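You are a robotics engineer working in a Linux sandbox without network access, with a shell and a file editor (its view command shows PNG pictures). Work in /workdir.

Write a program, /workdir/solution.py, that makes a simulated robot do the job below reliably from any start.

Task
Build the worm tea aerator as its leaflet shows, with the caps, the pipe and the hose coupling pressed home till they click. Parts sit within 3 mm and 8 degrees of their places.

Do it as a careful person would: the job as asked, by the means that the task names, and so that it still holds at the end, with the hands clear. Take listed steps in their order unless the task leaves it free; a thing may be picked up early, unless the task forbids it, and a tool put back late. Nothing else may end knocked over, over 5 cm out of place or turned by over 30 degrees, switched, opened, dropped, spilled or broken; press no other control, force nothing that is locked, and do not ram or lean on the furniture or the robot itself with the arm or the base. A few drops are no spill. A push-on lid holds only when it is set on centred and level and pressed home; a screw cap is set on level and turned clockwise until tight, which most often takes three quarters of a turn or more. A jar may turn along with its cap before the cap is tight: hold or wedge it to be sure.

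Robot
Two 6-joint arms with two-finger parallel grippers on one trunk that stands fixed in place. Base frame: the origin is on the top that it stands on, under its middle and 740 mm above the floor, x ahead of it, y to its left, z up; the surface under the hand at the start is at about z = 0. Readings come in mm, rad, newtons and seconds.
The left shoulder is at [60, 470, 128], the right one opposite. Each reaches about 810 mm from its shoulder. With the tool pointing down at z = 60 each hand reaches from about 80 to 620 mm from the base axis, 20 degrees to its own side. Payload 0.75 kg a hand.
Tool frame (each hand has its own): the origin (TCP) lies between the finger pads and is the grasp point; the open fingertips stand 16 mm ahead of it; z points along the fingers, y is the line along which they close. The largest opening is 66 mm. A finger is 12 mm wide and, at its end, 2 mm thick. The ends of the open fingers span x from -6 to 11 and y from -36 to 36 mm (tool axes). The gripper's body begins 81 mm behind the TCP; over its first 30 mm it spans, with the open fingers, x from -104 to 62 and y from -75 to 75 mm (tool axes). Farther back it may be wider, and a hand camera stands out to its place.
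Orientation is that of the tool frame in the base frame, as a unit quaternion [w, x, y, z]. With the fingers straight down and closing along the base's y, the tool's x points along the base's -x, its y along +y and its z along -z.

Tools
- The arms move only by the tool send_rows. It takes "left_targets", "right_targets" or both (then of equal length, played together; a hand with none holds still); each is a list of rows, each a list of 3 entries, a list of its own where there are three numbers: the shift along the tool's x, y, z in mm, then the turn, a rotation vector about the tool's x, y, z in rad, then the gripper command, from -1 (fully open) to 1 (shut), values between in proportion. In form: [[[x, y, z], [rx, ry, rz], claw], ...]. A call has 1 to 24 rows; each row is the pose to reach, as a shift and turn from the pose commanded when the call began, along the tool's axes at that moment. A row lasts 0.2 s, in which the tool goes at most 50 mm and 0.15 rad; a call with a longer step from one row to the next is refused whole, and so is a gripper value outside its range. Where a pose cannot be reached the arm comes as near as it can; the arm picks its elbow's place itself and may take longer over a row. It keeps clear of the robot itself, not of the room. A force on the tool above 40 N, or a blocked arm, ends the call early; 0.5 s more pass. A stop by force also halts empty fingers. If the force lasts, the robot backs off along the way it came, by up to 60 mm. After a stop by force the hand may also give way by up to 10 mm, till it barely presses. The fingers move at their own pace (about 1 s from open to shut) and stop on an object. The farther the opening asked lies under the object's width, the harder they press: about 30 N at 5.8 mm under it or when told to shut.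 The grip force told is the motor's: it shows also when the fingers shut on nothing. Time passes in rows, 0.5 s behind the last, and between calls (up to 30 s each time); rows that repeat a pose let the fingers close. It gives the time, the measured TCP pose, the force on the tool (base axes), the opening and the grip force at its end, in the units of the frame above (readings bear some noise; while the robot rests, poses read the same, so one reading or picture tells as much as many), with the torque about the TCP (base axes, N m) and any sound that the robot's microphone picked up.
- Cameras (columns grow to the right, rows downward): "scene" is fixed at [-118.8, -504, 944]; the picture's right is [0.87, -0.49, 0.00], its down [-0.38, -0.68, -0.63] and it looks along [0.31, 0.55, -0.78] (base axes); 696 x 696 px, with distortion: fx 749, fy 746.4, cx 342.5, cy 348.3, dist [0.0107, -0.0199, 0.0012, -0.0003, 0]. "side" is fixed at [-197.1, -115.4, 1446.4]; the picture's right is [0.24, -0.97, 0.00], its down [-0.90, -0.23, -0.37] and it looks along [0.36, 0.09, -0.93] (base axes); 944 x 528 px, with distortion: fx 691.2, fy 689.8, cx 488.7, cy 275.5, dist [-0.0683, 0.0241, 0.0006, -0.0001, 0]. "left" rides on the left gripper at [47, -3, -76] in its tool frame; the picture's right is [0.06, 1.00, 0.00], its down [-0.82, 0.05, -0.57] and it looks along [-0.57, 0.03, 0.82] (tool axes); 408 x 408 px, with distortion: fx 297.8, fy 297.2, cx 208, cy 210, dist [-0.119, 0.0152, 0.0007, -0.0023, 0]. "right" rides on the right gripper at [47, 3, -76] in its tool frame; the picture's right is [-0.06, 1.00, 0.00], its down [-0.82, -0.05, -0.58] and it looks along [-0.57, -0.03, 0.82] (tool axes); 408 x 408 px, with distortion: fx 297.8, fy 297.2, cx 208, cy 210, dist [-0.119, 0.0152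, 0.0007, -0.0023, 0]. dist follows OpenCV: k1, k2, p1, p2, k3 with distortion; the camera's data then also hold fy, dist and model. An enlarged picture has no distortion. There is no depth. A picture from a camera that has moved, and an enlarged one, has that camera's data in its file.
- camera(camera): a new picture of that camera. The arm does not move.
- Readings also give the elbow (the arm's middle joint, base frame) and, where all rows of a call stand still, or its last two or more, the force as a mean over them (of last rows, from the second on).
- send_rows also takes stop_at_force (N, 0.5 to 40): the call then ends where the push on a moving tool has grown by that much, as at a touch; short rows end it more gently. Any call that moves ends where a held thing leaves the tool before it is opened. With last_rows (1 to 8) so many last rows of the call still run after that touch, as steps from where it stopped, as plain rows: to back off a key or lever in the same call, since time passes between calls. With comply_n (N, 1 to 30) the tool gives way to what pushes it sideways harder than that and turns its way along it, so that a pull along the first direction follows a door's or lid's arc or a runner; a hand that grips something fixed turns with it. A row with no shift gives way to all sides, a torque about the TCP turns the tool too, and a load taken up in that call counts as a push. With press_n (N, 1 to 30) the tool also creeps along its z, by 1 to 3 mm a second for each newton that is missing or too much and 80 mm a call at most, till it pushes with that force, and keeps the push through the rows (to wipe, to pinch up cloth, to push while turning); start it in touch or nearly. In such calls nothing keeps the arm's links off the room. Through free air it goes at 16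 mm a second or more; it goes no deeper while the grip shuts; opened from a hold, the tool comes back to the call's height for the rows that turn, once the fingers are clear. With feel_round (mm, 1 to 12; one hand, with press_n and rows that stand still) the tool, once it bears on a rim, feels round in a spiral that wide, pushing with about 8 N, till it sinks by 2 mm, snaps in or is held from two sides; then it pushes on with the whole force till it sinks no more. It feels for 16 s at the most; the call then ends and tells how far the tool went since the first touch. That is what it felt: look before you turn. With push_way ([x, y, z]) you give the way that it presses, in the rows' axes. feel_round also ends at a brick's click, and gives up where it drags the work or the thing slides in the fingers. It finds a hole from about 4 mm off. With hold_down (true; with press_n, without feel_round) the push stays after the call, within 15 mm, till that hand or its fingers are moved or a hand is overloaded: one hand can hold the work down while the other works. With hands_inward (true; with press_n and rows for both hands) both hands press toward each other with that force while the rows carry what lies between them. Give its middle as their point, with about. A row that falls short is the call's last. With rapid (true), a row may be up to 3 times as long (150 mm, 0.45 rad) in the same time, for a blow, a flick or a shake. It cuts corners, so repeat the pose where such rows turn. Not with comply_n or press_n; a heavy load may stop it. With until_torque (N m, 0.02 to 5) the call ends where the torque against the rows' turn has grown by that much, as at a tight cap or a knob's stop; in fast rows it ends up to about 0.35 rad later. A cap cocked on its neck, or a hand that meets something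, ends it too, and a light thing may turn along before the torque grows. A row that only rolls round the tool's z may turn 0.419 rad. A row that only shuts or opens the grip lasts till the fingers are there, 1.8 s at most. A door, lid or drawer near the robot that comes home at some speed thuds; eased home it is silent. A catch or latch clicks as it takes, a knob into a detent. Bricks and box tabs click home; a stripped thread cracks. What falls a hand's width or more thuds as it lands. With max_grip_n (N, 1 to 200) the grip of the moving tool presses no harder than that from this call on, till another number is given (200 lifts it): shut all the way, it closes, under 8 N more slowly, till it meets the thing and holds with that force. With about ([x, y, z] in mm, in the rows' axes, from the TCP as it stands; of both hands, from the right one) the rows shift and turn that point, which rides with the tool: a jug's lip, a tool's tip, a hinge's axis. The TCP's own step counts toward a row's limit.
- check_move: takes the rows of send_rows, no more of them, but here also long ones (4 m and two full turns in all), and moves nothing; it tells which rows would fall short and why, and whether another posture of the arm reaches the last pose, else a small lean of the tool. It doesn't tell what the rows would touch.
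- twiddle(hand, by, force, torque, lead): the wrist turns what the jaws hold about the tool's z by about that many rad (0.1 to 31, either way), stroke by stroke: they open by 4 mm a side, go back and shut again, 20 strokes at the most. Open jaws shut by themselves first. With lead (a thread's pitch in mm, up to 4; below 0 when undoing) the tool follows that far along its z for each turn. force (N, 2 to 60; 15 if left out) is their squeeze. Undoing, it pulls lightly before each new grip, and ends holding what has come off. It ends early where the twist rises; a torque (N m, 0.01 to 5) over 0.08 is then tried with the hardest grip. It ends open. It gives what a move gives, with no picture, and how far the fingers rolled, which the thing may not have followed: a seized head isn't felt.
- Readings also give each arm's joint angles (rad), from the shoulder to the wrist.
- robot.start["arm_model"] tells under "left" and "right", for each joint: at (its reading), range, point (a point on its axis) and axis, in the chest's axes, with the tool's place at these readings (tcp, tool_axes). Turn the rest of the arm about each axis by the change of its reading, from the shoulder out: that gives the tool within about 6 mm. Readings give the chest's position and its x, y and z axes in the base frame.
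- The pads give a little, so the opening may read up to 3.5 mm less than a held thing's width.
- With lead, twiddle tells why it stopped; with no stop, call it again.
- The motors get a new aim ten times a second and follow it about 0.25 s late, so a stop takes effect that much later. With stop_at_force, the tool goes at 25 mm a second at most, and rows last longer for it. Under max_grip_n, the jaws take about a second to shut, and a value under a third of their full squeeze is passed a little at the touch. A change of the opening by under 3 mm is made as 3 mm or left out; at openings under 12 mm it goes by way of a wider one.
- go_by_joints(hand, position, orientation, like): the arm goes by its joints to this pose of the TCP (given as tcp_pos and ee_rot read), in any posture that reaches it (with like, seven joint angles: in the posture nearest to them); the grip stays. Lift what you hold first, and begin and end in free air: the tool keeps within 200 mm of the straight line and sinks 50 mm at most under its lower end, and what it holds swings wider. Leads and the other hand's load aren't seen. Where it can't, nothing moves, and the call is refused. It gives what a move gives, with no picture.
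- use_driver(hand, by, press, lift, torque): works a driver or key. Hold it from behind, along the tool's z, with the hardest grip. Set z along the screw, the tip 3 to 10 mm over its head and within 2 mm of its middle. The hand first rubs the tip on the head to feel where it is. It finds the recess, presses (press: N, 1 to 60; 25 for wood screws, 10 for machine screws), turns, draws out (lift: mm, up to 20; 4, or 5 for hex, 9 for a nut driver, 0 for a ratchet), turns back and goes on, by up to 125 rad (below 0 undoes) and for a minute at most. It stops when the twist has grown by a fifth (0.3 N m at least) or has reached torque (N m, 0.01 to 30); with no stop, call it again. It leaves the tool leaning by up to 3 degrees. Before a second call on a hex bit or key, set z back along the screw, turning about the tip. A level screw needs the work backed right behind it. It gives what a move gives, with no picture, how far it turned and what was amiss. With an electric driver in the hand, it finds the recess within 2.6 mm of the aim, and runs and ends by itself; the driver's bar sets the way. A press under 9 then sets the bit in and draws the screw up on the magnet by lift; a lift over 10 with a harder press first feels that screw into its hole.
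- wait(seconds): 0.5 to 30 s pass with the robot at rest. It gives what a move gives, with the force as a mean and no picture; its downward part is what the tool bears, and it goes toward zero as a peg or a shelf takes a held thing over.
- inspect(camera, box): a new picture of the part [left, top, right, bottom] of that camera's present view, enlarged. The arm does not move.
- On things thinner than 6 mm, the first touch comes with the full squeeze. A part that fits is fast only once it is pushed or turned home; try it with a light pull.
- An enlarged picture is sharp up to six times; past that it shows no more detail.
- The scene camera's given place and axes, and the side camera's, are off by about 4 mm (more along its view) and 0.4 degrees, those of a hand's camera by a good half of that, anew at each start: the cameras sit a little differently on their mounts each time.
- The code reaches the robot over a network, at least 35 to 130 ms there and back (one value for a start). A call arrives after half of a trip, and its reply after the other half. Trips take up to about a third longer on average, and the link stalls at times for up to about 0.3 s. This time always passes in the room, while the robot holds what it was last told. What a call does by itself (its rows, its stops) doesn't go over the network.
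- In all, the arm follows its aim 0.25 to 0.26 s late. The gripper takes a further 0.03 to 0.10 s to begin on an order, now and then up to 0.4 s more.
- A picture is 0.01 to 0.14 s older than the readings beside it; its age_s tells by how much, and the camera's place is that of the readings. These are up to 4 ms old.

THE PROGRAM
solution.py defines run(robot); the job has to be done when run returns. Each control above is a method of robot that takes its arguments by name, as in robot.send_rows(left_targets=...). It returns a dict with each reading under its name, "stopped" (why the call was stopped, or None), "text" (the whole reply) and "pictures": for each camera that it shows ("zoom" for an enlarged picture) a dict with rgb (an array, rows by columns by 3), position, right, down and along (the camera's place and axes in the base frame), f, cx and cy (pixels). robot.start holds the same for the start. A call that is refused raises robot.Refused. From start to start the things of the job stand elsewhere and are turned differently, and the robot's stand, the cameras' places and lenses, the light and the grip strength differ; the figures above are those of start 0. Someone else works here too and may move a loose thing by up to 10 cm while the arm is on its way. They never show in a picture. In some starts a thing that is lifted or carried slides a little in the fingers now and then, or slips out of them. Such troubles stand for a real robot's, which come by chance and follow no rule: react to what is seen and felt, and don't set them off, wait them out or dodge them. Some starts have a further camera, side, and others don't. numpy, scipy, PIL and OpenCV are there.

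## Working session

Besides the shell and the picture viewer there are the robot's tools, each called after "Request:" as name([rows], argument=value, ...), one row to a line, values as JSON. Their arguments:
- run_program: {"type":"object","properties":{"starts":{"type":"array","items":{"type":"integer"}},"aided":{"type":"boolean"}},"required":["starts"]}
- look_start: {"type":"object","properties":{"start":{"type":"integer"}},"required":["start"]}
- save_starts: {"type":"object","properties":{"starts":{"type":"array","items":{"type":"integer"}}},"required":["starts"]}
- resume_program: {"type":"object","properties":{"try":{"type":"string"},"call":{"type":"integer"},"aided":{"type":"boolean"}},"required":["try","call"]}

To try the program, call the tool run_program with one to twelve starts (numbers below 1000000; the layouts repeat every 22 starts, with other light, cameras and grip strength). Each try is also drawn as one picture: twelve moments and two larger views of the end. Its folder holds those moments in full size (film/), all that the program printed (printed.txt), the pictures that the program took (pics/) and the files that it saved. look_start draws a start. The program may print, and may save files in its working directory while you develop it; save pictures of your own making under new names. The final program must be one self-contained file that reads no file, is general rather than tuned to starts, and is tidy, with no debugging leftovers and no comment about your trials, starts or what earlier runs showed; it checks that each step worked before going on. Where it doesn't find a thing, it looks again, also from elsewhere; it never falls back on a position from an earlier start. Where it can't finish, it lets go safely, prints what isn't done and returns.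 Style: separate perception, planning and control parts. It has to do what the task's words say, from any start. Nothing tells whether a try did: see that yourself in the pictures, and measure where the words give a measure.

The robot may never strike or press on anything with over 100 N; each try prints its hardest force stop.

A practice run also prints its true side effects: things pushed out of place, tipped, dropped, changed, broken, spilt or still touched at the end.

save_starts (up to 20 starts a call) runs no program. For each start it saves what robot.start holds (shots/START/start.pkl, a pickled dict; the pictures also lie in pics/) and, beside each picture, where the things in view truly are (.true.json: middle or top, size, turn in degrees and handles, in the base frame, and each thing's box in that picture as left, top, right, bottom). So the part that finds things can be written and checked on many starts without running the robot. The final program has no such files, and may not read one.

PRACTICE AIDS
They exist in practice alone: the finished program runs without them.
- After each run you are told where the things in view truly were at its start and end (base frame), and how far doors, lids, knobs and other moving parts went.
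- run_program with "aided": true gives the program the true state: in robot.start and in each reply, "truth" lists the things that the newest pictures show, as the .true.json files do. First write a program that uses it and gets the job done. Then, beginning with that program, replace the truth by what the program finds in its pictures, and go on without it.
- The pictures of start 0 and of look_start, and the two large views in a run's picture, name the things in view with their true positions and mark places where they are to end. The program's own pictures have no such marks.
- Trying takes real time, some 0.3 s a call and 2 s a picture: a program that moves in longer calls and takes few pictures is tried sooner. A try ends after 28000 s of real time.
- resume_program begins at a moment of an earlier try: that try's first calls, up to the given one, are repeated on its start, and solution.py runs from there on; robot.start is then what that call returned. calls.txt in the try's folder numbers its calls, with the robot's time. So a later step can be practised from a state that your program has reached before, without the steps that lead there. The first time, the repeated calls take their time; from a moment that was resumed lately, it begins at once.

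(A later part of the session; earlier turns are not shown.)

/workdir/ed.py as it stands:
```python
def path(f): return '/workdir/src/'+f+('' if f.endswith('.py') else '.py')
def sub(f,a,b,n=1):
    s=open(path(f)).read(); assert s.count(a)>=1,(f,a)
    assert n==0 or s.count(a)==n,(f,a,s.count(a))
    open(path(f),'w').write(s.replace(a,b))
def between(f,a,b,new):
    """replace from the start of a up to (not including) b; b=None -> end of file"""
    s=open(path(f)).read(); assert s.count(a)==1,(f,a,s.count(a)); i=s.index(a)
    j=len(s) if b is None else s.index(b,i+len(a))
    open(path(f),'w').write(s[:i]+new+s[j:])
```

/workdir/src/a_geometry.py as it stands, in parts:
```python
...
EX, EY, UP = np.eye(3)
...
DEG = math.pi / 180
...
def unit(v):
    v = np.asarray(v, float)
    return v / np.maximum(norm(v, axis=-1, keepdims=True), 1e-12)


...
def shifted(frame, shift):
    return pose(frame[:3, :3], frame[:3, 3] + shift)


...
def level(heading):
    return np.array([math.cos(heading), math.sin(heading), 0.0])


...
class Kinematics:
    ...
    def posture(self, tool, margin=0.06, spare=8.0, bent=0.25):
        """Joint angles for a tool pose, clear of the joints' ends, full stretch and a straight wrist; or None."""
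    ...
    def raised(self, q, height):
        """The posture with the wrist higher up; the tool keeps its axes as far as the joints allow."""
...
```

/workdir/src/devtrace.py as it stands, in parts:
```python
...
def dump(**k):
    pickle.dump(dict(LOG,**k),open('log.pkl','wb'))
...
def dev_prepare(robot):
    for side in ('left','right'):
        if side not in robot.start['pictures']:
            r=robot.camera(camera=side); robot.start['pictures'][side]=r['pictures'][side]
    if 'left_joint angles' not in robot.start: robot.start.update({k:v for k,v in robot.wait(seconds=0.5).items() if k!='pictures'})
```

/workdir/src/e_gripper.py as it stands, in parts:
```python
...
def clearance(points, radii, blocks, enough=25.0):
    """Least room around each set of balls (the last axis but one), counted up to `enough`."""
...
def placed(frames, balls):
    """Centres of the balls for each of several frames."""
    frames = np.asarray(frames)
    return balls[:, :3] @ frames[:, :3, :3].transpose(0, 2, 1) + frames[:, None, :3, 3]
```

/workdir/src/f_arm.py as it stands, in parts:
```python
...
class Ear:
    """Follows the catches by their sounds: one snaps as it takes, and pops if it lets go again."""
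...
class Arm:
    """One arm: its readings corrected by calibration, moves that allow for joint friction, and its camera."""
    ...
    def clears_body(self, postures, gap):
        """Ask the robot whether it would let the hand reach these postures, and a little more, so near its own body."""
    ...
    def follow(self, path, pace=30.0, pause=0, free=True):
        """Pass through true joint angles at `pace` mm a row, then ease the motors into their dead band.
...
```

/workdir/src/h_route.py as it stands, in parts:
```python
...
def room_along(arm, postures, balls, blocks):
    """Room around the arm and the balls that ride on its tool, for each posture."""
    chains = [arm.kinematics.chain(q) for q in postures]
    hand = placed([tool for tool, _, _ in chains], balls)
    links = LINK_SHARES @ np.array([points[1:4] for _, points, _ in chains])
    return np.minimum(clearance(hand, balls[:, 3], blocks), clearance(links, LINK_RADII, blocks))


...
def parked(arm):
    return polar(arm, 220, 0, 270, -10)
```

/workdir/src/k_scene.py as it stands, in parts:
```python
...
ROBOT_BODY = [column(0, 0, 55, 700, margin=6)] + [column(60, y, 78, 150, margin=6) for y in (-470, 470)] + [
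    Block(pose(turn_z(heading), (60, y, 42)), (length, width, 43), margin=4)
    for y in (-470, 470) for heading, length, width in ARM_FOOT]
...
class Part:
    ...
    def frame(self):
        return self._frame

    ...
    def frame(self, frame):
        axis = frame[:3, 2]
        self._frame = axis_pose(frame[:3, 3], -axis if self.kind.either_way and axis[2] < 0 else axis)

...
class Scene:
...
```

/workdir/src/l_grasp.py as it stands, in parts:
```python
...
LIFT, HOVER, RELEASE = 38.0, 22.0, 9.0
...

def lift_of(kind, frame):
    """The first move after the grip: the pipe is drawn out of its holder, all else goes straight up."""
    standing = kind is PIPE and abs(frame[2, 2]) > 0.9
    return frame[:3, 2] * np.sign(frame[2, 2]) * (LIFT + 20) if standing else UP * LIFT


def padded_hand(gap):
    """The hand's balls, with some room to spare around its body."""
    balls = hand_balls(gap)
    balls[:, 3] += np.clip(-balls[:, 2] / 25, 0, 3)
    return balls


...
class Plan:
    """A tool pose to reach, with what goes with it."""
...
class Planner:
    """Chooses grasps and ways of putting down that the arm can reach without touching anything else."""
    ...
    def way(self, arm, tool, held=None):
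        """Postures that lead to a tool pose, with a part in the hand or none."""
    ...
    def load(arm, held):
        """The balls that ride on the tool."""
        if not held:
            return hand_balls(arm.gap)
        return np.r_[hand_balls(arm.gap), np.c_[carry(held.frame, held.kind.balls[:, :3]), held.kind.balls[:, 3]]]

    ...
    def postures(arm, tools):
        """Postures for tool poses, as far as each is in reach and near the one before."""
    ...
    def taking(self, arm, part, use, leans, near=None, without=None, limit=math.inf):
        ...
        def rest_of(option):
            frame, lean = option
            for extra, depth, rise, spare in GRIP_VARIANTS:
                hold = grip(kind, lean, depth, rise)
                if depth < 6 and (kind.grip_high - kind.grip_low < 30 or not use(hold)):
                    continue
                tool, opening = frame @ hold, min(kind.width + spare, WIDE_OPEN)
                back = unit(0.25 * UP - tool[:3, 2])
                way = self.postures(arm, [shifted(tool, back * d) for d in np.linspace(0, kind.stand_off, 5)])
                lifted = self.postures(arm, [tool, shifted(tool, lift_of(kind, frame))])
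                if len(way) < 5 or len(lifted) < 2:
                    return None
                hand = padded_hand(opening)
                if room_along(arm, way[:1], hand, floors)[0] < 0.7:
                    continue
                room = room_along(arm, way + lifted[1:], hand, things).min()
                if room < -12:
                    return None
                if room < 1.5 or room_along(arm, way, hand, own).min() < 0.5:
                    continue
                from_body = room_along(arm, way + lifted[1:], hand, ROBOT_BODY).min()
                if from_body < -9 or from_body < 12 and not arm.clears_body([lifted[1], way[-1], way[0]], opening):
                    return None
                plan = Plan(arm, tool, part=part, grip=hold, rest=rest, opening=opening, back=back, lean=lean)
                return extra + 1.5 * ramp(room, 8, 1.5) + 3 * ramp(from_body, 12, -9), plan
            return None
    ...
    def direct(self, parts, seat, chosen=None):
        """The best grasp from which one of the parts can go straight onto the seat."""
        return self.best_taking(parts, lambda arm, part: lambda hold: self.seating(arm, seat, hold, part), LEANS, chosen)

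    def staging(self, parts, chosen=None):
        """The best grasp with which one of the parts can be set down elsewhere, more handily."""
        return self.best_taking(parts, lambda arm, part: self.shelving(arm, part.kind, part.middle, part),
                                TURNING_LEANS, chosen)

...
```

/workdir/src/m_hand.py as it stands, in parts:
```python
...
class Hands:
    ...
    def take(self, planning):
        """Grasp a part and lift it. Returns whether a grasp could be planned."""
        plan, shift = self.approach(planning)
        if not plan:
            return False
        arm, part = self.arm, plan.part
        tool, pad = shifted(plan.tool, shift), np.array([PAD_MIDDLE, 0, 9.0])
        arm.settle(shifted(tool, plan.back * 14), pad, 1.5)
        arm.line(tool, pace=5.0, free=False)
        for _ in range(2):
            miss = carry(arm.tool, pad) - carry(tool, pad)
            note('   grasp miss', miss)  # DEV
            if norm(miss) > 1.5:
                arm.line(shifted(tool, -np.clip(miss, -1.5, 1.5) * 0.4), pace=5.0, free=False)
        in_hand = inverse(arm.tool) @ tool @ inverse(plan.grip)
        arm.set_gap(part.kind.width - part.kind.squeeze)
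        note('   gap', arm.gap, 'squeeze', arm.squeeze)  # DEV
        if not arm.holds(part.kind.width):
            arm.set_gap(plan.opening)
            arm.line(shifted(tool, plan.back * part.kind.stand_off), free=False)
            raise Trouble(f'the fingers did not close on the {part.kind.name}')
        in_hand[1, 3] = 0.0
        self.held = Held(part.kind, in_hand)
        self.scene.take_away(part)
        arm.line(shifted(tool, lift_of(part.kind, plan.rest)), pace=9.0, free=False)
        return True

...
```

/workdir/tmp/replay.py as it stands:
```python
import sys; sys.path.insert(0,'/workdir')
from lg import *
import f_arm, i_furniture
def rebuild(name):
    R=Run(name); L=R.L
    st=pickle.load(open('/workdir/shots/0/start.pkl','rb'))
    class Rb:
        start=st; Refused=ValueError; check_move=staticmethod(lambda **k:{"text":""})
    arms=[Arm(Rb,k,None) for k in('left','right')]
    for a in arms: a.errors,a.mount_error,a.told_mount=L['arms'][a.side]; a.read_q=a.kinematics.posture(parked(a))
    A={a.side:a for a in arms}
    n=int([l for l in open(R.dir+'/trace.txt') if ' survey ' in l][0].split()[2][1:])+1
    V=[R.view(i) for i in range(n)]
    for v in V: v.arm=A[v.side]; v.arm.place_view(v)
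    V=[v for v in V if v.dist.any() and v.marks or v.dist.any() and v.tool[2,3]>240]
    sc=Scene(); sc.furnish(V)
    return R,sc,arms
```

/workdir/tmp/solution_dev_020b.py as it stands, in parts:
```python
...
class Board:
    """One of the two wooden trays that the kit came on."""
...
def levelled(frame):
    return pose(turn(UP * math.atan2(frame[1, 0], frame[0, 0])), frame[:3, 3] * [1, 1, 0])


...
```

```bash
cd /workdir && d=$(ls -d runs/030*); wc -l $d/printed.txt; sed 's/left hand would fall short/SHORT/; s/the arm would meet the robot.s body/BODY/' $d/printed.txt | cut -c1-170
```

```text
176 runs/030_start32/printed.txt
-59 -90 [-19. -26. -34.] spare 0.50 [-1.21  0.26  2.61  0.52  1.27  0.16] SHORT: row 6, 7, 8 (row 6: BODY; short by 51.0 mm and 0.017 rad; no clear posture reaches the la
-59 -75 [-11. -17. -23.] spare 0.59 [-1.04  0.29  2.52  0.44  1.32  0.16] SHORT: row 6, 7, 8 (row 6: BODY; short by 50.0 mm and 0.017 rad; no clear posture reaches the la
-59 -60 [ -4. -12. -19.] spare 0.66 [-0.87  0.32  2.44  0.35  1.38  0.15] SHORT: row 6, 7, 8 (row 6: BODY; short by 38.0 mm and 0.017 rad; no clear posture reaches the la
-59 -45 [  2.  -7. -15.] spare 0.62 [-0.71  0.35  2.38  0.27  1.42  0.12] SHORT: row 8 (row 8: BODY; short by 19.0 mm and 0.0 rad; no clear posture reaches the last pose 
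-59 -30 [ 10.  -2. -13.] spare 0.59 [-0.55  0.37  2.34  0.18  1.46  0.09] every row is in reach
-59 -15 [ 18.   3. -10.] spare 0.57 [-0.39  0.38  2.31  0.09  1.48  0.05] every row is in reach
-59 0 [25.  9. -6.] spare 0.56 [-0.23  0.39  2.3  -0.    1.49 -0.  ] every row is in reach
-59 15 [25. 13. -2.] spare 0.57 [-0.07  0.38  2.31 -0.09  1.48 -0.05] every row is in reach
-59 30 [23.  7. -7.] spare 0.59 [ 0.08  0.37  2.34 -0.18  1.46 -0.09] every row is in reach
-59 45 [ 16.   2. -11.] spare 0.62 [ 0.24  0.35  2.38 -0.27  1.42 -0.12] SHORT: row 7, 8 (row 7: BODY; short by 13.0 mm and 0.0 rad; no clear posture reaches the last pos
-59 60 [  8.  -3. -14.] spare 0.66 [ 0.41  0.32  2.44 -0.35  1.38 -0.15] SHORT: row 6, 7, 8 (row 6: BODY; short by 57.0 mm and 0.017 rad; no clear posture reaches the las
-59 75 [ -2. -10. -17.] spare 0.59 [ 0.58  0.29  2.52 -0.44  1.32 -0.16] SHORT: row 6, 7, 8 (row 6: BODY; short by 58.0 mm and 0.017 rad; no clear posture reaches the las
-59 90 [-22. -28. -32.] spare 0.50 [ 0.75  0.26  2.61 -0.52  1.27 -0.16] SHORT: row 6, 7, 8 (row 6: BODY; short by 55.0 mm and 0.017 rad; no clear posture reaches the las
-52 -90 [-21. -29. -36.] spare 0.46 [-1.17  0.14  2.65  0.52  1.21  0.22] SHORT: row 6, 7, 8 (row 6: BODY; short by 47.0 mm and 0.017 rad; no clear posture reaches the la
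-52 -75 [-12. -20. -25.] spare 0.54 [-1.01  0.18  2.56  0.43  1.26  0.21] SHORT: row 6, 7, 8 (row 6: BODY; short by 48.0 mm and 0.017 rad; no clear posture reaches the la
-52 -60 [ -7. -14. -20.] spare 0.62 [-0.85  0.22  2.49  0.35  1.31  0.18] SHORT: row 6, 7, 8 (row 6: BODY; short by 36.0 mm and 0.017 rad; no clear posture reaches the la
-52 -45 [  0.  -8. -15.] spare 0.67 [-0.69  0.25  2.43  0.26  1.35  0.15] SHORT: row 7, 8 (row 7: BODY; short by 7.0 mm and 0.0 rad; no clear posture reaches the last pos
-52 -30 [  8.  -3. -13.] spare 0.66 [-0.54  0.27  2.39  0.18  1.38  0.1 ] every row is in reach
-52 -15 [ 15.   2. -10.] spare 0.64 [-0.38  0.28  2.36  0.09  1.4   0.05] every row is in reach
-52 0 [22.  7. -6.] spare 0.63 [-0.23  0.29  2.35  0.    1.41  0.  ] every row is in reach
-52 15 [25. 11. -2.] spare 0.64 [-0.08  0.28  2.36 -0.09  1.4  -0.05] every row is in reach
-52 30 [20.  6. -7.] spare 0.66 [ 0.07  0.27  2.39 -0.18  1.38 -0.1 ] every row is in reach
-52 45 [ 13.   1. -11.] spare 0.67 [ 0.23  0.25  2.43 -0.26  1.35 -0.15] SHORT: row 7, 8 (row 7: BODY; short by 15.0 mm and 0.0 rad; no clear posture reaches the last pos
-52 60 [  6.  -4. -14.] spare 0.62 [ 0.38  0.22  2.49 -0.35  1.31 -0.18] SHORT: row 6, 7, 8 (row 6: BODY; short by 54.0 mm and 0.017 rad; no clear posture reaches the las
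-52 75 [ -6. -13. -20.] spare 0.54 [ 0.55  0.18  2.56 -0.43  1.26 -0.21] SHORT: row 6, 7, 8 (row 6: BODY; short by 55.0 mm and 0.017 rad; no clear posture reaches the las
-52 90 [-22. -29. -33.] spare 0.46 [ 0.71  0.14  2.65 -0.52  1.21 -0.22] SHORT: row 6, 7, 8 (row 6: BODY; short by 53.0 mm and 0.017 rad; no clear posture reaches the las
-45 -90 [-24. -31. -38.] spare 0.42 [-1.12  0.02  2.69  0.51  1.15  0.3 ] SHORT: row 6, 7, 8 (row 6: BODY; short by 44.0 mm and 0.017 rad; no clear posture reaches the la
-45 -75 [-14. -22. -29.] spare 0.50 [-0.97  0.07  2.61  0.42  1.2   0.26] SHORT: row 6, 7, 8 (row 6: BODY; short by 44.0 mm and 0.017 rad; no clear posture reaches the la
-45 -60 [ -9. -15. -21.] spare 0.57 [-0.82  0.11  2.54  0.34  1.24  0.22] SHORT: row 6, 7, 8 (row 6: BODY; short by 39.0 mm and 0.017 rad; no clear posture reaches the la
-45 -45 [ -2.  -9. -16.] spare 0.62 [-0.67  0.14  2.49  0.25  1.28  0.18] SHORT: row 7, 8 (row 7: BODY; short by 11.0 mm and 0.0 rad; no clear posture reaches the last po
-45 -30 [  5.  -4. -13.] spare 0.66 [-0.52  0.17  2.44  0.17  1.31  0.12] SHORT: row 8 (row 8: BODY; short by 13.0 mm and 0.0 rad; no clear posture reaches the last pose 
-45 -15 [ 12.   1. -10.] spare 0.69 [-0.38  0.18  2.42  0.09  1.32  0.06] every row is in reach
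-45 0 [19.  6. -6.] spare 0.70 [-0.23  0.19  2.41  0.    1.33  0.  ] every row is in reach
-45 15 [23. 10. -2.] spare 0.69 [-0.09  0.18  2.42 -0.09  1.32 -0.06] every row is in reach
-45 30 [17.  5. -7.] spare 0.66 [ 0.06  0.17  2.44 -0.17  1.31 -0.12] every row is in reach
-45 45 [ 11.  -1. -11.] spare 0.62 [ 0.21  0.14  2.49 -0.25  1.28 -0.18] SHORT: row 7, 8 (row 7: BODY; short by 21.0 mm and 0.0 rad; no clear posture reaches the last pos
-45 60 [  4.  -5. -13.] spare 0.57 [ 0.35  0.11  2.54 -0.34  1.24 -0.22] SHORT: row 6, 7, 8 (row 6: BODY; short by 51.0 mm and 0.017 rad; no clear posture reaches the las
-45 75 [ -9. -17. -23.] spare 0.50 [ 0.51  0.07  2.61 -0.42  1.2  -0.26] SHORT: row 6, 7, 8 (row 6: BODY; short by 52.0 mm and 0.017 rad; no clear posture reaches the las
-45 90 [-23. -30. -34.] spare 0.42 [ 0.66  0.02  2.69 -0.51  1.15 -0.3 ] SHORT: row 6, 7, 8 (row 6: BODY; short by 52.0 mm and 0.017 rad; no clear posture reaches the las
-45 105 [-34. -40. -45.] spare 0.33 [ 0.82 -0.04  2.78 -0.59  1.11 -0.32] SHORT: row 6, 7, 8 (row 6: BODY; short by 61.0 mm and 0.017 rad; no clear posture reaches the la
-36 -90 [-24. -31. -38.] spare 0.37 [-1.03 -0.14  2.74  0.48  1.08  0.42] SHORT: row 6, 7, 8 (row 6: BODY; short by 40.0 mm and 0.017 rad; no clear posture reaches the la
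-36 -75 [-19. -25. -33.] spare 0.44 [-0.9  -0.08  2.66  0.4   1.12  0.36] SHORT: row 6, 7, 8 (row 6: BODY; short by 41.0 mm and 0.017 rad; no clear posture reaches the la
-36 -60 [-11. -17. -25.] spare 0.50 [-0.76 -0.03  2.6   0.32  1.15  0.29] SHORT: row 6, 7, 8 (row 6: BODY; short by 41.0 mm and 0.017 rad; no clear posture reaches the la
-36 -45 [ -5. -12. -18.] spare 0.55 [-0.63  0.01  2.55  0.24  1.18  0.22] SHORT: row 6, 7, 8 (row 6: BODY; short by 32.0 mm and 0.017 rad; no clear posture reaches the la
-36 -30 [  2.  -6. -13.] spare 0.59 [-0.5   0.03  2.52  0.16  1.21  0.15] SHORT: row 7, 8 (row 7: BODY; short by 5.0 mm and 0.0 rad; no clear posture reaches the last pos
-36 -15 [  8.  -1. -10.] spare 0.61 [-0.36  0.05  2.5   0.08  1.22  0.08] every row is in reach
-36 0 [15.  4. -5.] spare 0.62 [-0.23  0.05  2.49 -0.    1.23 -0.  ] every row is in reach
-36 15 [19.  8. -2.] spare 0.61 [-0.1   0.05  2.5  -0.08  1.22 -0.08] every row is in reach
-36 30 [13.  3. -6.] spare 0.59 [ 0.04  0.03  2.52 -0.16  1.21 -0.15] every row is in reach
-36 45 [  7.  -2. -10.] spare 0.55 [ 0.17  0.01  2.55 -0.24  1.18 -0.22] SHORT: row 6, 7, 8 (row 6: BODY; short by 41.0 mm and 0.017 rad; no clear posture reaches the las
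-36 60 [ -1.  -9. -16.] spare 0.50 [ 0.3  -0.03  2.6  -0.32  1.15 -0.29] SHORT: row 6, 7, 8 (row 6: BODY; short by 48.0 mm and 0.017 rad; no clear posture reaches the las
-36 75 [-13. -21. -27.] spare 0.44 [ 0.44 -0.08  2.66 -0.4   1.12 -0.36] SHORT: row 6, 7, 8 (row 6: BODY; short by 49.0 mm and 0.017 rad; no clear posture reaches the las
-36 90 [-22. -29. -35.] spare 0.37 [ 0.57 -0.14  2.74 -0.48  1.08 -0.42] SHORT: row 6, 7, 8 (row 6: BODY; short by 50.0 mm and 0.017 rad; no clear posture reaches the las
-36 105 [-33. -40. -45.] spare 0.29 [ 0.71 -0.22  2.81 -0.56  1.04 -0.48] SHORT: row 6, 7, 8 (row 6: BODY; short by 56.0 mm and 0.017 rad; no clear posture reaches the la
-24 -90 [-26. -32. -40.] spare 0.32 [-0.86 -0.33  2.79  0.41  0.98  0.67] SHORT: row 6, 7, 8 (row 6: BODY; short by 37.0 mm and 0.017 rad; no clear posture reaches the la
-24 -75 [-22. -29. -34.] spare 0.37 [-0.76 -0.27  2.73  0.34  1.01  0.55] SHORT: row 6, 7, 8 (row 6: BODY; short by 37.0 mm and 0.017 rad; no clear posture reaches the la
-24 -60 [-17. -23. -28.] spare 0.42 [-0.66 -0.22  2.69  0.28  1.04  0.43] SHORT: row 6, 7, 8 (row 6: BODY; short by 40.0 mm and 0.017 rad; no clear posture reaches the la
-24 -45 [-13. -20. -26.] spare 0.46 [-0.56 -0.18  2.65  0.21  1.06  0.32] SHORT: row 6, 7, 8 (row 6: BODY; short by 37.0 mm and 0.017 rad; no clear posture reaches the la
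-24 -30 [ -6. -12. -18.] spare 0.49 [-0.45 -0.15  2.62  0.14  1.08  0.21] SHORT: row 7, 8 (row 7: BODY; short by 19.0 mm and 0.0 rad; no clear posture reaches the last po
-24 -15 [  2.  -5. -12.] spare 0.50 [-0.34 -0.14  2.6   0.07  1.09  0.11] SHORT: row 8 (row 8: BODY; short by 12.0 mm and 0.0 rad; no clear posture reaches the last pose 
-24 0 [ 9.  2. -5.] spare 0.51 [-0.23 -0.13  2.6   0.    1.09  0.  ] every row is in reach
-24 15 [13.  6. -1.] spare 0.50 [-0.12 -0.14  2.6  -0.07  1.09 -0.11] every row is in reach
-24 30 [ 7. -0. -7.] spare 0.49 [-0.01 -0.15  2.62 -0.14  1.08 -0.21] SHORT: row 8 (row 8: BODY; short by 16.0 mm and 0.0 rad; no clear posture reaches the last pose fr
-24 45 [ -1. -10. -16.] spare 0.46 [ 0.1  -0.18  2.65 -0.21  1.06 -0.32] SHORT: row 6, 7, 8 (row 6: BODY; short by 41.0 mm and 0.017 rad; no clear posture reaches the las
-24 60 [-10. -19. -25.] spare 0.42 [ 0.2  -0.22  2.69 -0.28  1.04 -0.43] SHORT: row 6, 7, 8 (row 6: BODY; short by 44.0 mm and 0.017 rad; no clear posture reaches the las
-24 75 [-16. -24. -30.] spare 0.37 [ 0.3  -0.27  2.73 -0.34  1.01 -0.55] SHORT: row 6, 7, 8 (row 6: BODY; short by 45.0 mm and 0.017 rad; no clear posture reaches the las
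-24 90 [-26. -32. -35.] spare 0.32 [ 0.39 -0.33  2.79 -0.41  0.98 -0.67] SHORT: row 6, 7, 8 (row 6: BODY; short by 46.0 mm and 0.017 rad; no clear posture reaches the las
-12 -90 [-26. -42. -43.] spare 0.28 [-0.59 -0.48  2.82  0.25  0.89  1.04] SHORT: row 6, 7, 8 (row 6: BODY; short by 37.0 mm and 0.017 rad; no clear posture reaches the la
-12 -75 [-24. -31. -38.] spare 0.31 [-0.55 -0.44  2.79  0.22  0.91  0.84] SHORT: row 6, 7, 8 (row 6: BODY; short by 36.0 mm and 0.017 rad; no clear posture reaches the la
-12 -60 [-22. -29. -37.] spare 0.34 [-0.5  -0.4   2.77  0.18  0.93  0.66] SHORT: row 6, 7, 8 (row 6: BODY; short by 38.0 mm and 0.017 rad; no clear posture reaches the la
-12 -45 [-20. -26. -30.] spare 0.36 [-0.44 -0.37  2.74  0.14  0.94  0.48] SHORT: row 6, 7, 8 (row 6: BODY; short by 38.0 mm and 0.017 rad; no clear posture reaches the la
-12 -30 [-16. -20. -25.] spare 0.38 [-0.37 -0.34  2.73  0.1   0.95  0.32] SHORT: row 6, 7, 8 (row 6: BODY; short by 37.0 mm and 0.017 rad; no clear posture reaches the la
-12 -15 [-12. -17. -21.] spare 0.39 [-0.3  -0.33  2.72  0.05  0.96  0.16] SHORT: row 6, 7, 8 (row 6: BODY; short by 36.0 mm and 0.017 rad; no clear posture reaches the la
-12 0 [ -4. -10. -13.] spare 0.39 [-0.23 -0.33  2.71  0.    0.96  0.  ] SHORT: row 8 (row 8: BODY; short by 14.0 mm and 0.0 rad; no clear posture reaches the last pose fr
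-12 15 [ -2.  -6. -11.] spare 0.39 [-0.16 -0.33  2.72 -0.05  0.96 -0.16] every row is in reach
-12 30 [ -6. -14. -20.] spare 0.38 [-0.09 -0.34  2.73 -0.1   0.95 -0.32] SHORT: row 6, 7, 8 (row 6: BODY; short by 15.0 mm and 0.0 rad; no clear posture reaches the last 
-12 45 [-13. -20. -28.] spare 0.36 [-0.02 -0.37  2.74 -0.14  0.94 -0.48] SHORT: row 6, 7, 8 (row 6: BODY; short by 40.0 mm and 0.017 rad; no clear posture reaches the las
-12 60 [-17. -25. -31.] spare 0.34 [ 0.04 -0.4   2.77 -0.18  0.93 -0.66] SHORT: row 6, 7, 8 (row 6: BODY; short by 41.0 mm and 0.017 rad; no clear posture reaches the las
-12 75 [-20. -31. -36.] spare 0.31 [ 0.09 -0.44  2.79 -0.22  0.91 -0.84] SHORT: row 6, 7, 8 (row 6: BODY; short by 41.0 mm and 0.017 rad; no clear posture reaches the las
-12 90 [-25. -42. -43.] spare 0.28 [ 0.13 -0.48  2.82 -0.25  0.89 -1.04] SHORT: row 6, 7, 8 (row 6: BODY; short by 42.0 mm and 0.017 rad; no clear posture reaches the las
0 -135 [-21. -30. -36.] spare 0.26 [-0.24 -0.55  2.84 -0.    0.85  2.34] SHORT: row 6, 7, 8 (row 6: BODY; short by 37.0 mm and 0.017 rad; no clear posture reaches the las
0 -120 [-23. -40. -40.] spare 0.26 [-0.25 -0.55  2.84 -0.    0.85  2.08] SHORT: row 6, 7, 8 (row 6: BODY; short by 37.0 mm and 0.017 rad; no clear posture reaches the las
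0 -90 [-25. -42. -43.] spare 0.27 [-0.25 -0.54  2.84 -0.    0.85  1.55] SHORT: row 6, 7, 8 (row 6: BODY; short by 38.0 mm and 0.017 rad; no clear posture reaches the last
0 -75 [-24. -42. -44.] spare 0.27 [-0.25 -0.54  2.84 -0.    0.85  1.29] SHORT: row 6, 7, 8 (row 6: BODY; short by 39.0 mm and 0.017 rad; no clear posture reaches the last
0 -60 [-25. -37. -41.] spare 0.27 [-0.24 -0.54  2.84 -0.    0.85  1.03] SHORT: row 6, 7, 8 (row 6: BODY; short by 39.0 mm and 0.017 rad; no clear posture reaches the last
0 -45 [-24. -31. -38.] spare 0.27 [-0.24 -0.54  2.84 -0.    0.84  0.77] SHORT: row 6, 7, 8 (row 6: BODY; short by 38.0 mm and 0.017 rad; no clear posture reaches the last
0 -30 [-22. -28. -32.] spare 0.27 [-0.24 -0.54  2.83 -0.    0.84  0.52] SHORT: row 6, 7, 8 (row 6: BODY; short by 39.0 mm and 0.017 rad; no clear posture reaches the last
0 -15 [-28. -28. -28.] spare 0.27 [-0.23 -0.54  2.83 -0.    0.84  0.26] SHORT: row 6, 7, 8 (row 6: BODY; short by 40.0 mm and 0.017 rad; no clear posture reaches the last
0 0 [-29. -31. -31.] spare 0.27 [-0.23 -0.53  2.83  0.    0.84 -0.  ] SHORT: row 6, 7, 8 (row 6: BODY; short by 24.0 mm and 0.0 rad; no clear posture reaches the last p
0 15 [-28. -28. -28.] spare 0.27 [-0.23 -0.54  2.83  0.    0.84 -0.26] SHORT: row 7, 8 (row 7: BODY; short by 20.0 mm and 0.0 rad; no clear posture reaches the last pose
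0 30 [-20. -24. -32.] spare 0.27 [-0.22 -0.54  2.83  0.    0.84 -0.52] SHORT: row 6, 7, 8 (row 6: BODY; short by 38.0 mm and 0.017 rad; no clear posture reaches the last
0 45 [-21. -30. -34.] spare 0.27 [-0.22 -0.54  2.84  0.    0.84 -0.77] SHORT: row 6, 7, 8 (row 6: BODY; short by 40.0 mm and 0.017 rad; no clear posture reaches the last
0 60 [-22. -37. -39.] spare 0.27 [-0.22 -0.54  2.84  0.    0.85 -1.03] SHORT: row 6, 7, 8 (row 6: BODY; short by 38.0 mm and 0.017 rad; no clear posture reaches the last
0 75 [-24. -42. -44.] spare 0.27 [-0.21 -0.54  2.84  0.    0.85 -1.29] SHORT: row 6, 7, 8 (row 6: BODY; short by 39.0 mm and 0.017 rad; no clear posture reaches the last
0 90 [-25. -42. -43.] spare 0.27 [-0.21 -0.54  2.84  0.    0.85 -1.55] SHORT: row 6, 7, 8 (row 6: BODY; short by 39.0 mm and 0.017 rad; no clear posture reaches the last
0 120 [-25. -40. -41.] spare 0.26 [-0.22 -0.55  2.84  0.    0.85 -2.08] SHORT: row 6, 7, 8 (row 6: BODY; short by 39.0 mm and 0.017 rad; no clear posture reaches the last
0 135 [-24. -32. -40.] spare 0.26 [-0.22 -0.55  2.84  0.    0.85 -2.34] SHORT: row 6, 7, 8 (row 6: BODY; short by 38.0 mm and 0.017 rad; no clear posture reaches the last
10 -165 [ -2. -15. -35.] spare 0.09 [-0.17 -0.38  2.75 -0.04  0.95  2.97] SHORT: row 6, 7, 8 (row 6: BODY; short by 35.0 mm and 1.763 rad; no clear posture reaches the la
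10 -150 [-10. -18. -35.] spare 0.27 [-0.12 -0.39  2.76 -0.09  0.94  2.79] SHORT: row 6, 7, 8 (row 6: BODY; short by 21.0 mm and 0.0 rad; no clear posture reaches the last
10 -135 [-14. -22. -30.] spare 0.34 [-0.06 -0.41  2.77 -0.13  0.93  2.6 ] SHORT: row 6, 7, 8 (row 6: BODY; short by 37.0 mm and 0.017 rad; no clear posture reaches the la
10 -120 [-19. -27. -33.] spare 0.32 [-0.02 -0.44  2.79 -0.16  0.92  2.41] SHORT: row 6, 7, 8 (row 6: BODY; short by 40.0 mm and 0.017 rad; no clear posture reaches the la
10 -105 [-20. -36. -37.] spare 0.30 [ 0.02 -0.47  2.81 -0.19  0.9   2.21] SHORT: row 6, 7, 8 (row 6: BODY; short by 39.0 mm and 0.017 rad; no clear posture reaches the la
10 -90 [-23. -40. -44.] spare 0.28 [ 0.05 -0.51  2.83 -0.22  0.88  1.99] SHORT: row 6, 7, 8 (row 6: BODY; short by 40.0 mm and 0.017 rad; no clear posture reaches the las
10 -45 [-30. -43. -44.] spare 0.21 [ 0.02 -0.65  2.9  -0.21  0.81  1.17] SHORT: row 6, 7, 8 (row 6: BODY; short by 44.0 mm and 0.017 rad; no clear posture reaches the las
10 -30 [-32. -32. -36.] spare 0.19 [-0.04 -0.7   2.92 -0.16  0.79  0.82] SHORT: row 6, 7, 8 (row 6: BODY; short by 41.0 mm and 0.017 rad; no clear posture reaches the las
10 -15 [-39. -44. -41.] spare 0.18 [-0.13 -0.72  2.93 -0.09  0.78  0.42] SHORT: row 6, 7, 8 (row 6: BODY; short by 41.0 mm and 0.017 rad; no clear posture reaches the las
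10 15 [-39. -44. -41.] spare 0.18 [-0.33 -0.72  2.93  0.09  0.78 -0.42] SHORT: row 6, 7, 8 (row 6: BODY; short by 26.0 mm and 0.0 rad; no clear posture reaches the last p
10 30 [-32. -32. -36.] spare 0.19 [-0.42 -0.7   2.92  0.16  0.79 -0.82] SHORT: row 6, 7, 8 (row 6: BODY; short by 37.0 mm and 0.017 rad; no clear posture reaches the last
10 45 [-30. -43. -42.] spare 0.21 [-0.48 -0.65  2.9   0.21  0.81 -1.17] SHORT: row 6, 7, 8 (row 6: BODY; short by 38.0 mm and 0.017 rad; no clear posture reaches the last
10 90 [-27. -40. -44.] spare 0.28 [-0.51 -0.51  2.83  0.22  0.88 -1.99] SHORT: row 6, 7, 8 (row 6: BODY; short by 38.0 mm and 0.017 rad; no clear posture reaches the last
10 105 [-24. -36. -39.] spare 0.30 [-0.48 -0.47  2.81  0.19  0.9  -2.21] SHORT: row 6, 7, 8 (row 6: BODY; short by 37.0 mm and 0.017 rad; no clear posture reaches the las
10 120 [-23. -30. -39.] spare 0.32 [-0.44 -0.44  2.79  0.16  0.92 -2.41] SHORT: row 6, 7, 8 (row 6: BODY; short by 37.0 mm and 0.017 rad; no clear posture reaches the las
10 135 [-20. -27. -32.] spare 0.34 [-0.4  -0.41  2.77  0.13  0.93 -2.6 ] SHORT: row 6, 7, 8 (row 6: BODY; short by 38.0 mm and 0.017 rad; no clear posture reaches the las
10 150 [-18. -22. -35.] spare 0.27 [-0.34 -0.39  2.76  0.09  0.94 -2.79] SHORT: row 6, 7, 8 (row 6: BODY; short by 38.0 mm and 0.017 rad; no clear posture reaches the las
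10 165 [-13. -18. -35.] spare 0.09 [-0.29 -0.38  2.75  0.04  0.95 -2.97] SHORT: row 6, 7, 8 (row 6: BODY; short by 26.0 mm and 0.0 rad; no clear posture reaches the last 
20 -165 [ 10.  -4. -24.] spare 0.04 [-0.13 -0.22  2.65 -0.07  1.05  3.02] SHORT: row 6, 7, 8 (row 6: BODY; short by 31.0 mm and 1.641 rad; another posture of the arm reac
20 -150 [  2.  -6. -24.] spare 0.16 [-0.04 -0.23  2.67 -0.13  1.04  2.89] SHORT: row 7, 8 (row 7: BODY; short by 16.0 mm and 0.0 rad; no clear posture reaches the last po
20 -135 [ -6. -15. -21.] spare 0.29 [ 0.05 -0.26  2.69 -0.19  1.03  2.77] SHORT: row 6, 7, 8 (row 6: BODY; short by 39.0 mm and 0.017 rad; no clear posture reaches the la
20 -120 [-13. -21. -29.] spare 0.39 [ 0.14 -0.3   2.72 -0.26  1.01  2.63] SHORT: row 6, 7, 8 (row 6: BODY; short by 43.0 mm and 0.017 rad; no clear posture reaches the la
20 -105 [-18. -27. -33.] spare 0.35 [ 0.22 -0.34  2.76 -0.32  0.98  2.49] SHORT: row 6, 7, 8 (row 6: BODY; short by 42.0 mm and 0.017 rad; no clear posture reaches the la
20 -90 [-22. -37. -40.] spare 0.30 [ 0.29 -0.41  2.81 -0.37  0.96  2.34] SHORT: row 6, 7, 8 (row 6: BODY; short by 43.0 mm and 0.017 rad; no clear posture reaches the las
20 90 [-27. -37. -40.] spare 0.30 [-0.75 -0.41  2.81  0.37  0.96 -2.34] SHORT: row 6, 7, 8 (row 6: BODY; short by 37.0 mm and 0.017 rad; no clear posture reaches the last
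20 105 [-23. -30. -38.] spare 0.35 [-0.68 -0.34  2.76  0.32  0.98 -2.49] SHORT: row 6, 7, 8 (row 6: BODY; short by 37.0 mm and 0.017 rad; no clear posture reaches the las
20 120 [-20. -26. -31.] spare 0.39 [-0.6  -0.3   2.72  0.26  1.01 -2.63] SHORT: row 6, 7, 8 (row 6: BODY; short by 38.0 mm and 0.017 rad; no clear posture reaches the las
20 135 [-15. -20. -25.] spare 0.29 [-0.51 -0.26  2.69  0.19  1.03 -2.77] SHORT: row 6, 7, 8 (row 6: BODY; short by 38.0 mm and 0.017 rad; no clear posture reaches the las
20 150 [-11. -18. -24.] spare 0.16 [-0.42 -0.23  2.67  0.13  1.04 -2.89] SHORT: row 6, 7, 8 (row 6: BODY; short by 34.0 mm and 0.017 rad; no clear posture reaches the las
20 165 [ -4. -10. -24.] spare 0.04 [-0.33 -0.22  2.65  0.07  1.05 -3.02] SHORT: row 7, 8 (row 7: BODY; short by 7.0 mm and 0.0 rad; no clear posture reaches the last pose
30 -150 [10.  2. -6.] spare 0.10 [ 0.01 -0.08  2.58 -0.15  1.15  2.96] SHORT: row 8 (row 8: BODY; short by 13.0 mm and 0.0 rad; no clear posture reaches the last pose fr
30 -135 [  4.  -5. -12.] spare 0.19 [ 0.13 -0.1   2.61 -0.23  1.13  2.87] SHORT: row 6, 7, 8 (row 6: BODY; short by 39.0 mm and 0.017 rad; no clear posture reaches the la
30 -120 [ -6. -15. -21.] spare 0.28 [ 0.25 -0.14  2.65 -0.31  1.1   2.78] SHORT: row 6, 7, 8 (row 6: BODY; short by 45.0 mm and 0.017 rad; no clear posture reaches the la
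30 -105 [-16. -22. -31.] spare 0.37 [ 0.36 -0.19  2.71 -0.38  1.07  2.69] SHORT: row 6, 7, 8 (row 6: BODY; short by 45.0 mm and 0.017 rad; no clear posture reaches the la
30 -90 [-21. -29. -36.] spare 0.34 [ 0.48 -0.26  2.77 -0.46  1.04  2.59] SHORT: row 6, 7, 8 (row 6: BODY; short by 46.0 mm and 0.017 rad; no clear posture reaches the las
30 90 [-25. -32. -39.] spare 0.34 [-0.94 -0.26  2.77  0.46  1.04 -2.59] SHORT: row 6, 7, 8 (row 6: BODY; short by 38.0 mm and 0.017 rad; no clear posture reaches the last
30 105 [-19. -26. -33.] spare 0.37 [-0.82 -0.19  2.71  0.38  1.07 -2.69] SHORT: row 6, 7, 8 (row 6: BODY; short by 40.0 mm and 0.017 rad; no clear posture reaches the las
30 120 [-16. -22. -29.] spare 0.28 [-0.71 -0.14  2.65  0.31  1.1  -2.78] SHORT: row 6, 7, 8 (row 6: BODY; short by 41.0 mm and 0.017 rad; no clear posture reaches the las
30 135 [ -9. -15. -21.] spare 0.19 [-0.59 -0.1   2.61  0.23  1.13 -2.87] SHORT: row 6, 7, 8 (row 6: BODY; short by 36.0 mm and 0.017 rad; no clear posture reaches the las
30 150 [ -1.  -9. -15.] spare 0.10 [-0.47 -0.08  2.58  0.15  1.15 -2.96] SHORT: row 7, 8 (row 7: BODY; short by 12.0 mm and 0.0 rad; no clear posture reaches the last pos
38 -150 [14.  3. -6.] spare 0.06 [ 0.04  0.04  2.51 -0.16  1.24  2.99] SHORT: row 8 (row 8: BODY; short by 7.0 mm and 0.0 rad; no clear posture reaches the last pose fro
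38 -135 [  8.  -2. -10.] spare 0.13 [ 0.17  0.02  2.55 -0.25  1.21  2.92] SHORT: row 6, 7, 8 (row 6: BODY; short by 37.0 mm and 0.017 rad; no clear posture reaches the la
38 -120 [ -0.  -9. -16.] spare 0.20 [ 0.31 -0.02  2.6  -0.33  1.18  2.86] SHORT: row 6, 7, 8 (row 6: BODY; short by 49.0 mm and 0.017 rad; no clear posture reaches the la
38 -105 [-12. -20. -26.] spare 0.26 [ 0.44 -0.07  2.66 -0.41  1.14  2.8 ] SHORT: row 6, 7, 8 (row 6: BODY; short by 49.0 mm and 0.017 rad; no clear posture reaches the la
38 -90 [-23. -30. -34.] spare 0.32 [ 0.58 -0.13  2.73 -0.49  1.1   2.74] SHORT: row 6, 7, 8 (row 6: BODY; short by 49.0 mm and 0.017 rad; no clear posture reaches the las
38 -75 [-33. -40. -45.] spare 0.30 [ 0.72 -0.2   2.81 -0.57  1.07  2.68] SHORT: row 6, 7, 8 (row 6: BODY; short by 58.0 mm and 0.017 rad; no clear posture reaches the las
38 90 [-25. -31. -39.] spare 0.32 [-1.04 -0.13  2.73  0.49  1.1  -2.74] SHORT: row 6, 7, 8 (row 6: BODY; short by 41.0 mm and 0.017 rad; no clear posture reaches the last
38 105 [-18. -25. -33.] spare 0.26 [-0.91 -0.07  2.66  0.41  1.14 -2.8 ] SHORT: row 6, 7, 8 (row 6: BODY; short by 42.0 mm and 0.017 rad; no clear posture reaches the las
38 120 [-10. -18. -25.] spare 0.20 [-0.77 -0.02  2.6   0.33  1.18 -2.86] SHORT: row 6, 7, 8 (row 6: BODY; short by 42.0 mm and 0.017 rad; no clear posture reaches the las
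38 135 [ -4. -11. -18.] spare 0.13 [-0.63  0.02  2.55  0.25  1.21 -2.92] SHORT: row 7, 8 (row 7: BODY; short by 13.0 mm and 0.0 rad; no clear posture reaches the last pos
38 150 [  3.  -5. -13.] spare 0.06 [-0.5   0.04  2.51  0.16  1.24 -2.99] SHORT: row 8 (row 8: BODY; short by 20.0 mm and 0.0 rad; no clear posture reaches the last pose f
45 -150 [17.  5. -7.] spare 0.04 [ 0.06  0.15  2.45 -0.17  1.31  3.02] every row is in reach
45 -135 [ 11.  -0. -11.] spare 0.09 [ 0.2   0.13  2.49 -0.26  1.29  2.96] SHORT: row 7, 8 (row 7: BODY; short by 23.0 mm and 0.0 rad; no clear posture reaches the last po
45 -120 [  4.  -5. -13.] spare 0.14 [ 0.35  0.09  2.55 -0.34  1.25  2.91] SHORT: row 6, 7, 8 (row 6: BODY; short by 52.0 mm and 0.017 rad; no clear posture reaches the la
45 -105 [ -9. -17. -23.] spare 0.19 [ 0.5   0.05  2.62 -0.43  1.21  2.87] SHORT: row 6, 7, 8 (row 6: BODY; short by 52.0 mm and 0.017 rad; no clear posture reaches the la
45 -90 [-23. -29. -35.] spare 0.22 [ 0.65 -0.    2.69 -0.51  1.16  2.83] SHORT: row 6, 7, 8 (row 6: BODY; short by 51.0 mm and 0.017 rad; no clear posture reaches the las
45 -75 [-35. -40. -45.] spare 0.25 [ 0.81 -0.07  2.78 -0.59  1.12  2.81] SHORT: row 6, 7, 8 (row 6: BODY; short by 61.0 mm and 0.017 rad; no clear posture reaches the las
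45 90 [-25. -30. -38.] spare 0.22 [-1.11 -0.    2.69  0.51  1.16 -2.83] SHORT: row 6, 7, 8 (row 6: BODY; short by 45.0 mm and 0.017 rad; no clear posture reaches the last
45 105 [-15. -22. -29.] spare 0.19 [-0.96  0.05  2.62  0.43  1.21 -2.87] SHORT: row 6, 7, 8 (row 6: BODY; short by 45.0 mm and 0.017 rad; no clear posture reaches the las
45 120 [ -9. -15. -21.] spare 0.14 [-0.81  0.09  2.55  0.34  1.25 -2.91] SHORT: row 6, 7, 8 (row 6: BODY; short by 41.0 mm and 0.017 rad; no clear posture reaches the las
45 135 [ -2. -10. -16.] spare 0.09 [-0.66  0.13  2.49  0.26  1.29 -2.96] SHORT: row 7, 8 (row 7: BODY; short by 13.0 mm and 0.0 rad; no clear posture reaches the last pos
45 150 [  5.  -4. -13.] spare 0.04 [-0.52  0.15  2.45  0.17  1.31 -3.02] SHORT: row 8 (row 8: BODY; short by 14.0 mm and 0.0 rad; no clear posture reaches the last pose f
52 -135 [ 13.   1. -11.] spare 0.06 [ 0.22  0.23  2.44 -0.26  1.36  2.99] SHORT: row 7, 8 (row 7: BODY; short by 19.0 mm and 0.0 rad; no clear posture reaches the last po
52 -120 [  6.  -4. -14.] spare 0.10 [ 0.38  0.2   2.5  -0.35  1.32  2.95] SHORT: row 6, 7, 8 (row 6: BODY; short by 54.0 mm and 0.017 rad; no clear posture reaches the la
52 -105 [ -6. -14. -20.] spare 0.13 [ 0.54  0.16  2.57 -0.44  1.27  2.93] SHORT: row 6, 7, 8 (row 6: BODY; short by 55.0 mm and 0.017 rad; no clear posture reaches the la
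52 -90 [-23. -29. -33.] spare 0.14 [ 0.71  0.12  2.65 -0.52  1.22  2.91] SHORT: row 6, 7, 8 (row 6: BODY; short by 56.0 mm and 0.017 rad; no clear posture reaches the las
52 -75 [-35. -40. -45.] spare 0.15 [ 0.88  0.07  2.75 -0.6   1.17  2.91] SHORT: row 6, 7, 8 (row 6: BODY; short by 66.0 mm and 0.035 rad; no clear posture reaches the las
52 90 [-21. -29. -36.] spare 0.14 [-1.17  0.12  2.65  0.52  1.22 -2.91] SHORT: row 6, 7, 8 (row 6: BODY; short by 48.0 mm and 0.017 rad; no clear posture reaches the last
52 105 [-12. -19. -25.] spare 0.13 [-1.    0.16  2.57  0.44  1.27 -2.93] SHORT: row 6, 7, 8 (row 6: BODY; short by 49.0 mm and 0.017 rad; no clear posture reaches the las
52 120 [ -7. -14. -20.] spare 0.10 [-0.84  0.2   2.5   0.35  1.32 -2.95] SHORT: row 7, 8 (row 7: BODY; short by 16.0 mm and 0.0 rad; no clear posture reaches the last pos
52 135 [  0.  -8. -15.] spare 0.06 [-0.69  0.23  2.44  0.26  1.36 -2.99] SHORT: row 7, 8 (row 7: BODY; short by 8.0 mm and 0.0 rad; no clear posture reaches the last pose
59 -135 [ 16.   2. -11.] spare 0.04 [ 0.24  0.33  2.39 -0.27  1.43  3.01] SHORT: row 7, 8 (row 7: BODY; short by 13.0 mm and 0.0 rad; no clear posture reaches the last po
59 -120 [  8.  -3. -14.] spare 0.07 [ 0.4   0.31  2.45 -0.36  1.39  2.99] SHORT: row 6, 7, 8 (row 6: BODY; short by 57.0 mm and 0.017 rad; no clear posture reaches the la
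59 -105 [ -2. -10. -17.] spare 0.08 [ 0.57  0.27  2.53 -0.44  1.33  2.97] SHORT: row 6, 7, 8 (row 6: BODY; short by 58.0 mm and 0.017 rad; no clear posture reaches the la
59 -90 [-22. -28. -32.] spare 0.08 [ 0.75  0.24  2.61 -0.53  1.28  2.97] SHORT: row 6, 7, 8 (row 6: BODY; short by 59.0 mm and 0.017 rad; no clear posture reaches the las
59 90 [-19. -27. -34.] spare 0.08 [-1.21  0.24  2.61  0.53  1.28 -2.97] SHORT: row 6, 7, 8 (row 6: BODY; short by 53.0 mm and 0.017 rad; no clear posture reaches the last
59 105 [-10. -17. -24.] spare 0.08 [-1.03  0.27  2.53  0.44  1.33 -2.97] SHORT: row 6, 7, 8 (row 6: BODY; short by 53.0 mm and 0.017 rad; no clear posture reaches the las
59 120 [ -4. -12. -19.] spare 0.07 [-0.87  0.31  2.45  0.36  1.39 -2.99] SHORT: row 7, 8 (row 7: BODY; short by 12.0 mm and 0.0 rad; no clear posture reaches the last pos
59 135 [  3.  -7. -15.] spare 0.04 [-0.7   0.33  2.39  0.27  1.43 -3.01] SHORT: row 8 (row 8: BODY; short by 19.0 mm and 0.0 rad; no clear posture reaches the last pose f
```

```bash
cd /workdir && grep -n "lift_of" src/*.py && cat > tmp/e1.py <<'E'
from ed import *
between('l_grasp','def lift_of(','def padded_hand','''def lift_of(kind, frame, back, blocks):
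    """The first move after the grip: the pipe is drawn out of its holder; all else goes straight up, or along `back`,
    if that is given and free."""
    if kind is PIPE and abs(frame[2, 2]) > 0.9:
        return frame[:3, 2] * np.sign(frame[2, 2]) * (LIFT + 20)
    if back is not None:
        passed = placed([shifted(frame, back * d) for d in np.linspace(6, kind.stand_off, 6)], kind.balls)
        if clearance(passed, kind.balls[:, 3], blocks).min() > 0:
            return back * kind.stand_off
    return UP * LIFT


''')
sub('l_grasp','''                lifted = self.postures(arm, [tool, shifted(tool, lift_of(kind, frame))])
                if len(way) < 5 or len(lifted) < 2:
                    return None
                hand = padded_hand(opening)
                if room_along(arm, way[:1], hand, floors)[0] < 0.7:
                    continue
''','''                if len(way) < 5:
                    return None
                hand = padded_hand(opening)
                if room_along(arm, way[:1], hand, floors)[0] < 0.7:
                    continue
                cramped = room_along(arm, way[:1], hand, ROBOT_BODY)[0] < 12
                lift = lift_of(kind, frame, back if cramped else None, things + floors)
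                lifted = self.postures(arm, [tool, shifted(tool, lift)])
                if len(lifted) < 2:
                    return None
''')
sub('l_grasp','''                if from_body < -9 or from_body < 12 and not arm.clears_body([lifted[1], way[-1], way[0]], opening):
                    return None
                plan = Plan(arm, tool, part=part, grip=hold, rest=rest, opening=opening, back=back, lean=lean)
''','''                if from_body < -12 or from_body < 12 and not arm.clears_body([way[-1], way[0], lifted[1]], opening):
                    return None
                plan = Plan(arm, tool, part=part, grip=hold, rest=rest, opening=opening, back=back, lift=lift, lean=lean)
''')
sub('m_hand','lift_of(part.kind, plan.rest)','plan.lift')
E
PYTHONPATH=. python3 tmp/e1.py; cat > tmp/exp_body.py <<'E'
import sys,pickle,os,json
sys.path.insert(0,'/workdir/src'); sys.path.insert(0,'/workdir'); sys.path.insert(0,'/workdir/tmp')
from l_grasp import *
import devtrace
def run(robot):
    devtrace.dev_prepare(robot)
    D=pickle.load(open('/workdir/tmp/scene32.pkl','rb'))
    L=pickle.load(open('/workdir/runs/020_start32/log.pkl','rb'))
    i=[k for k,c in enumerate(L['calls']) if c['t']<666.2 and c['side']=='left' and 'commanded' in c][-1]
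    arms=[Arm(robot,s,Ear()) for s in('left','right')]; arm=arms[0]; arm.commanded=L['calls'][i]['commanded']
    for a in arms: a.errors,a.mount_error,a.told_mount=L['arms'][a.side]
    arm.follow([arm.kinematics.raised(arm.q,80),arm.kinematics.posture(parked(arm))])
    sc=Scene(); sc.base,sc.leaflets,sc.pots=D['base'],D['leaf'],D['pots']; sc.boards=[Board(f,LARGE_PEGS if l else SMALL_PEGS) for f,l in D['boards']]
    P=Planner(sc,arms); rng=np.random.default_rng(0)
    def attempt(kind,c,axis):
        part=Part(kind,along(c,axis)); sc.loose=[part]; seat=[s[0] for s in STEPS if s[0].kind is kind][0]
        p=P.direct([part],seat,arm); w='d'
        if not p: p=P.staging([part],arm); w='s'
        return '%s%d%s'%(w,round(p.lean/DEG),'/' if abs(unit(p.lift)[2])<0.999 else '') if p else 'NONE'
    print('jitter',[attempt(CAP,np.array([177,442.5,8.5])+np.r_[rng.normal(0,1.5,2),0],UP) for _ in range(8)],flush=True)
    for kind,axis in ((CAP,UP),(CAP,-UP),(GASKET,UP),(STONE,UP),(LID,UP)):
        for r in (110,120,135):
            print(kind.name,axis[2],r+kind.radius,[attempt(kind,np.array([60,470,kind.half])+(r+kind.radius)*level(b*DEG),axis) for b in (-90,-70,-45,-15,10,35)],flush=True)
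E
grep -n "^def along\|return pose(swing(UP" -B3 src/a_geometry.py | head; PYTHONPATH=.:tmp python3 - <<'E'
from replay import *
R,sc,arms=rebuild('020_start32')
base=[m[1] for v in R.L['views'] for m in v['marks'] if m[0]=='base'][-1]
pickle.dump(dict(base=levelled(base),boards=[(b.frame,b.pegs is LARGE_PEGS) for b in sc.boards],leaf=sc.leaflets,pots=sc.pots),open('tmp/scene32.pkl','wb')); print(base[:3,3],[b.frame[:3,3] for b in sc.boards])
E
```

```text
src/l_grasp.py:31:def lift_of(kind, frame):
src/l_grasp.py:175:                lifted = self.postures(arm, [tool, shifted(tool, lift_of(kind, frame))])
src/m_hand.py:154:        arm.line(shifted(tool, lift_of(part.kind, plan.rest)), pace=9.0, free=False)
97-
98-
99-def axis_pose(place, axis=UP):
100:    return pose(swing(UP, unit(axis)), place)Traceback (most recent call last):
  File "<stdin>", line 1, in <module>
  File "/workdir/tmp/replay.py", line 2, in <module>
    from lg import *
  File "/workdir/lg.py", line 2, in <module>
    from meas import *
  File "/workdir/meas.py", line 2, in <module>
    from dv import *
  File "/workdir/dv.py", line 3, in <module>
    import numpy as np, cv2
ModuleNotFoundError: No module named 'cv2'
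```

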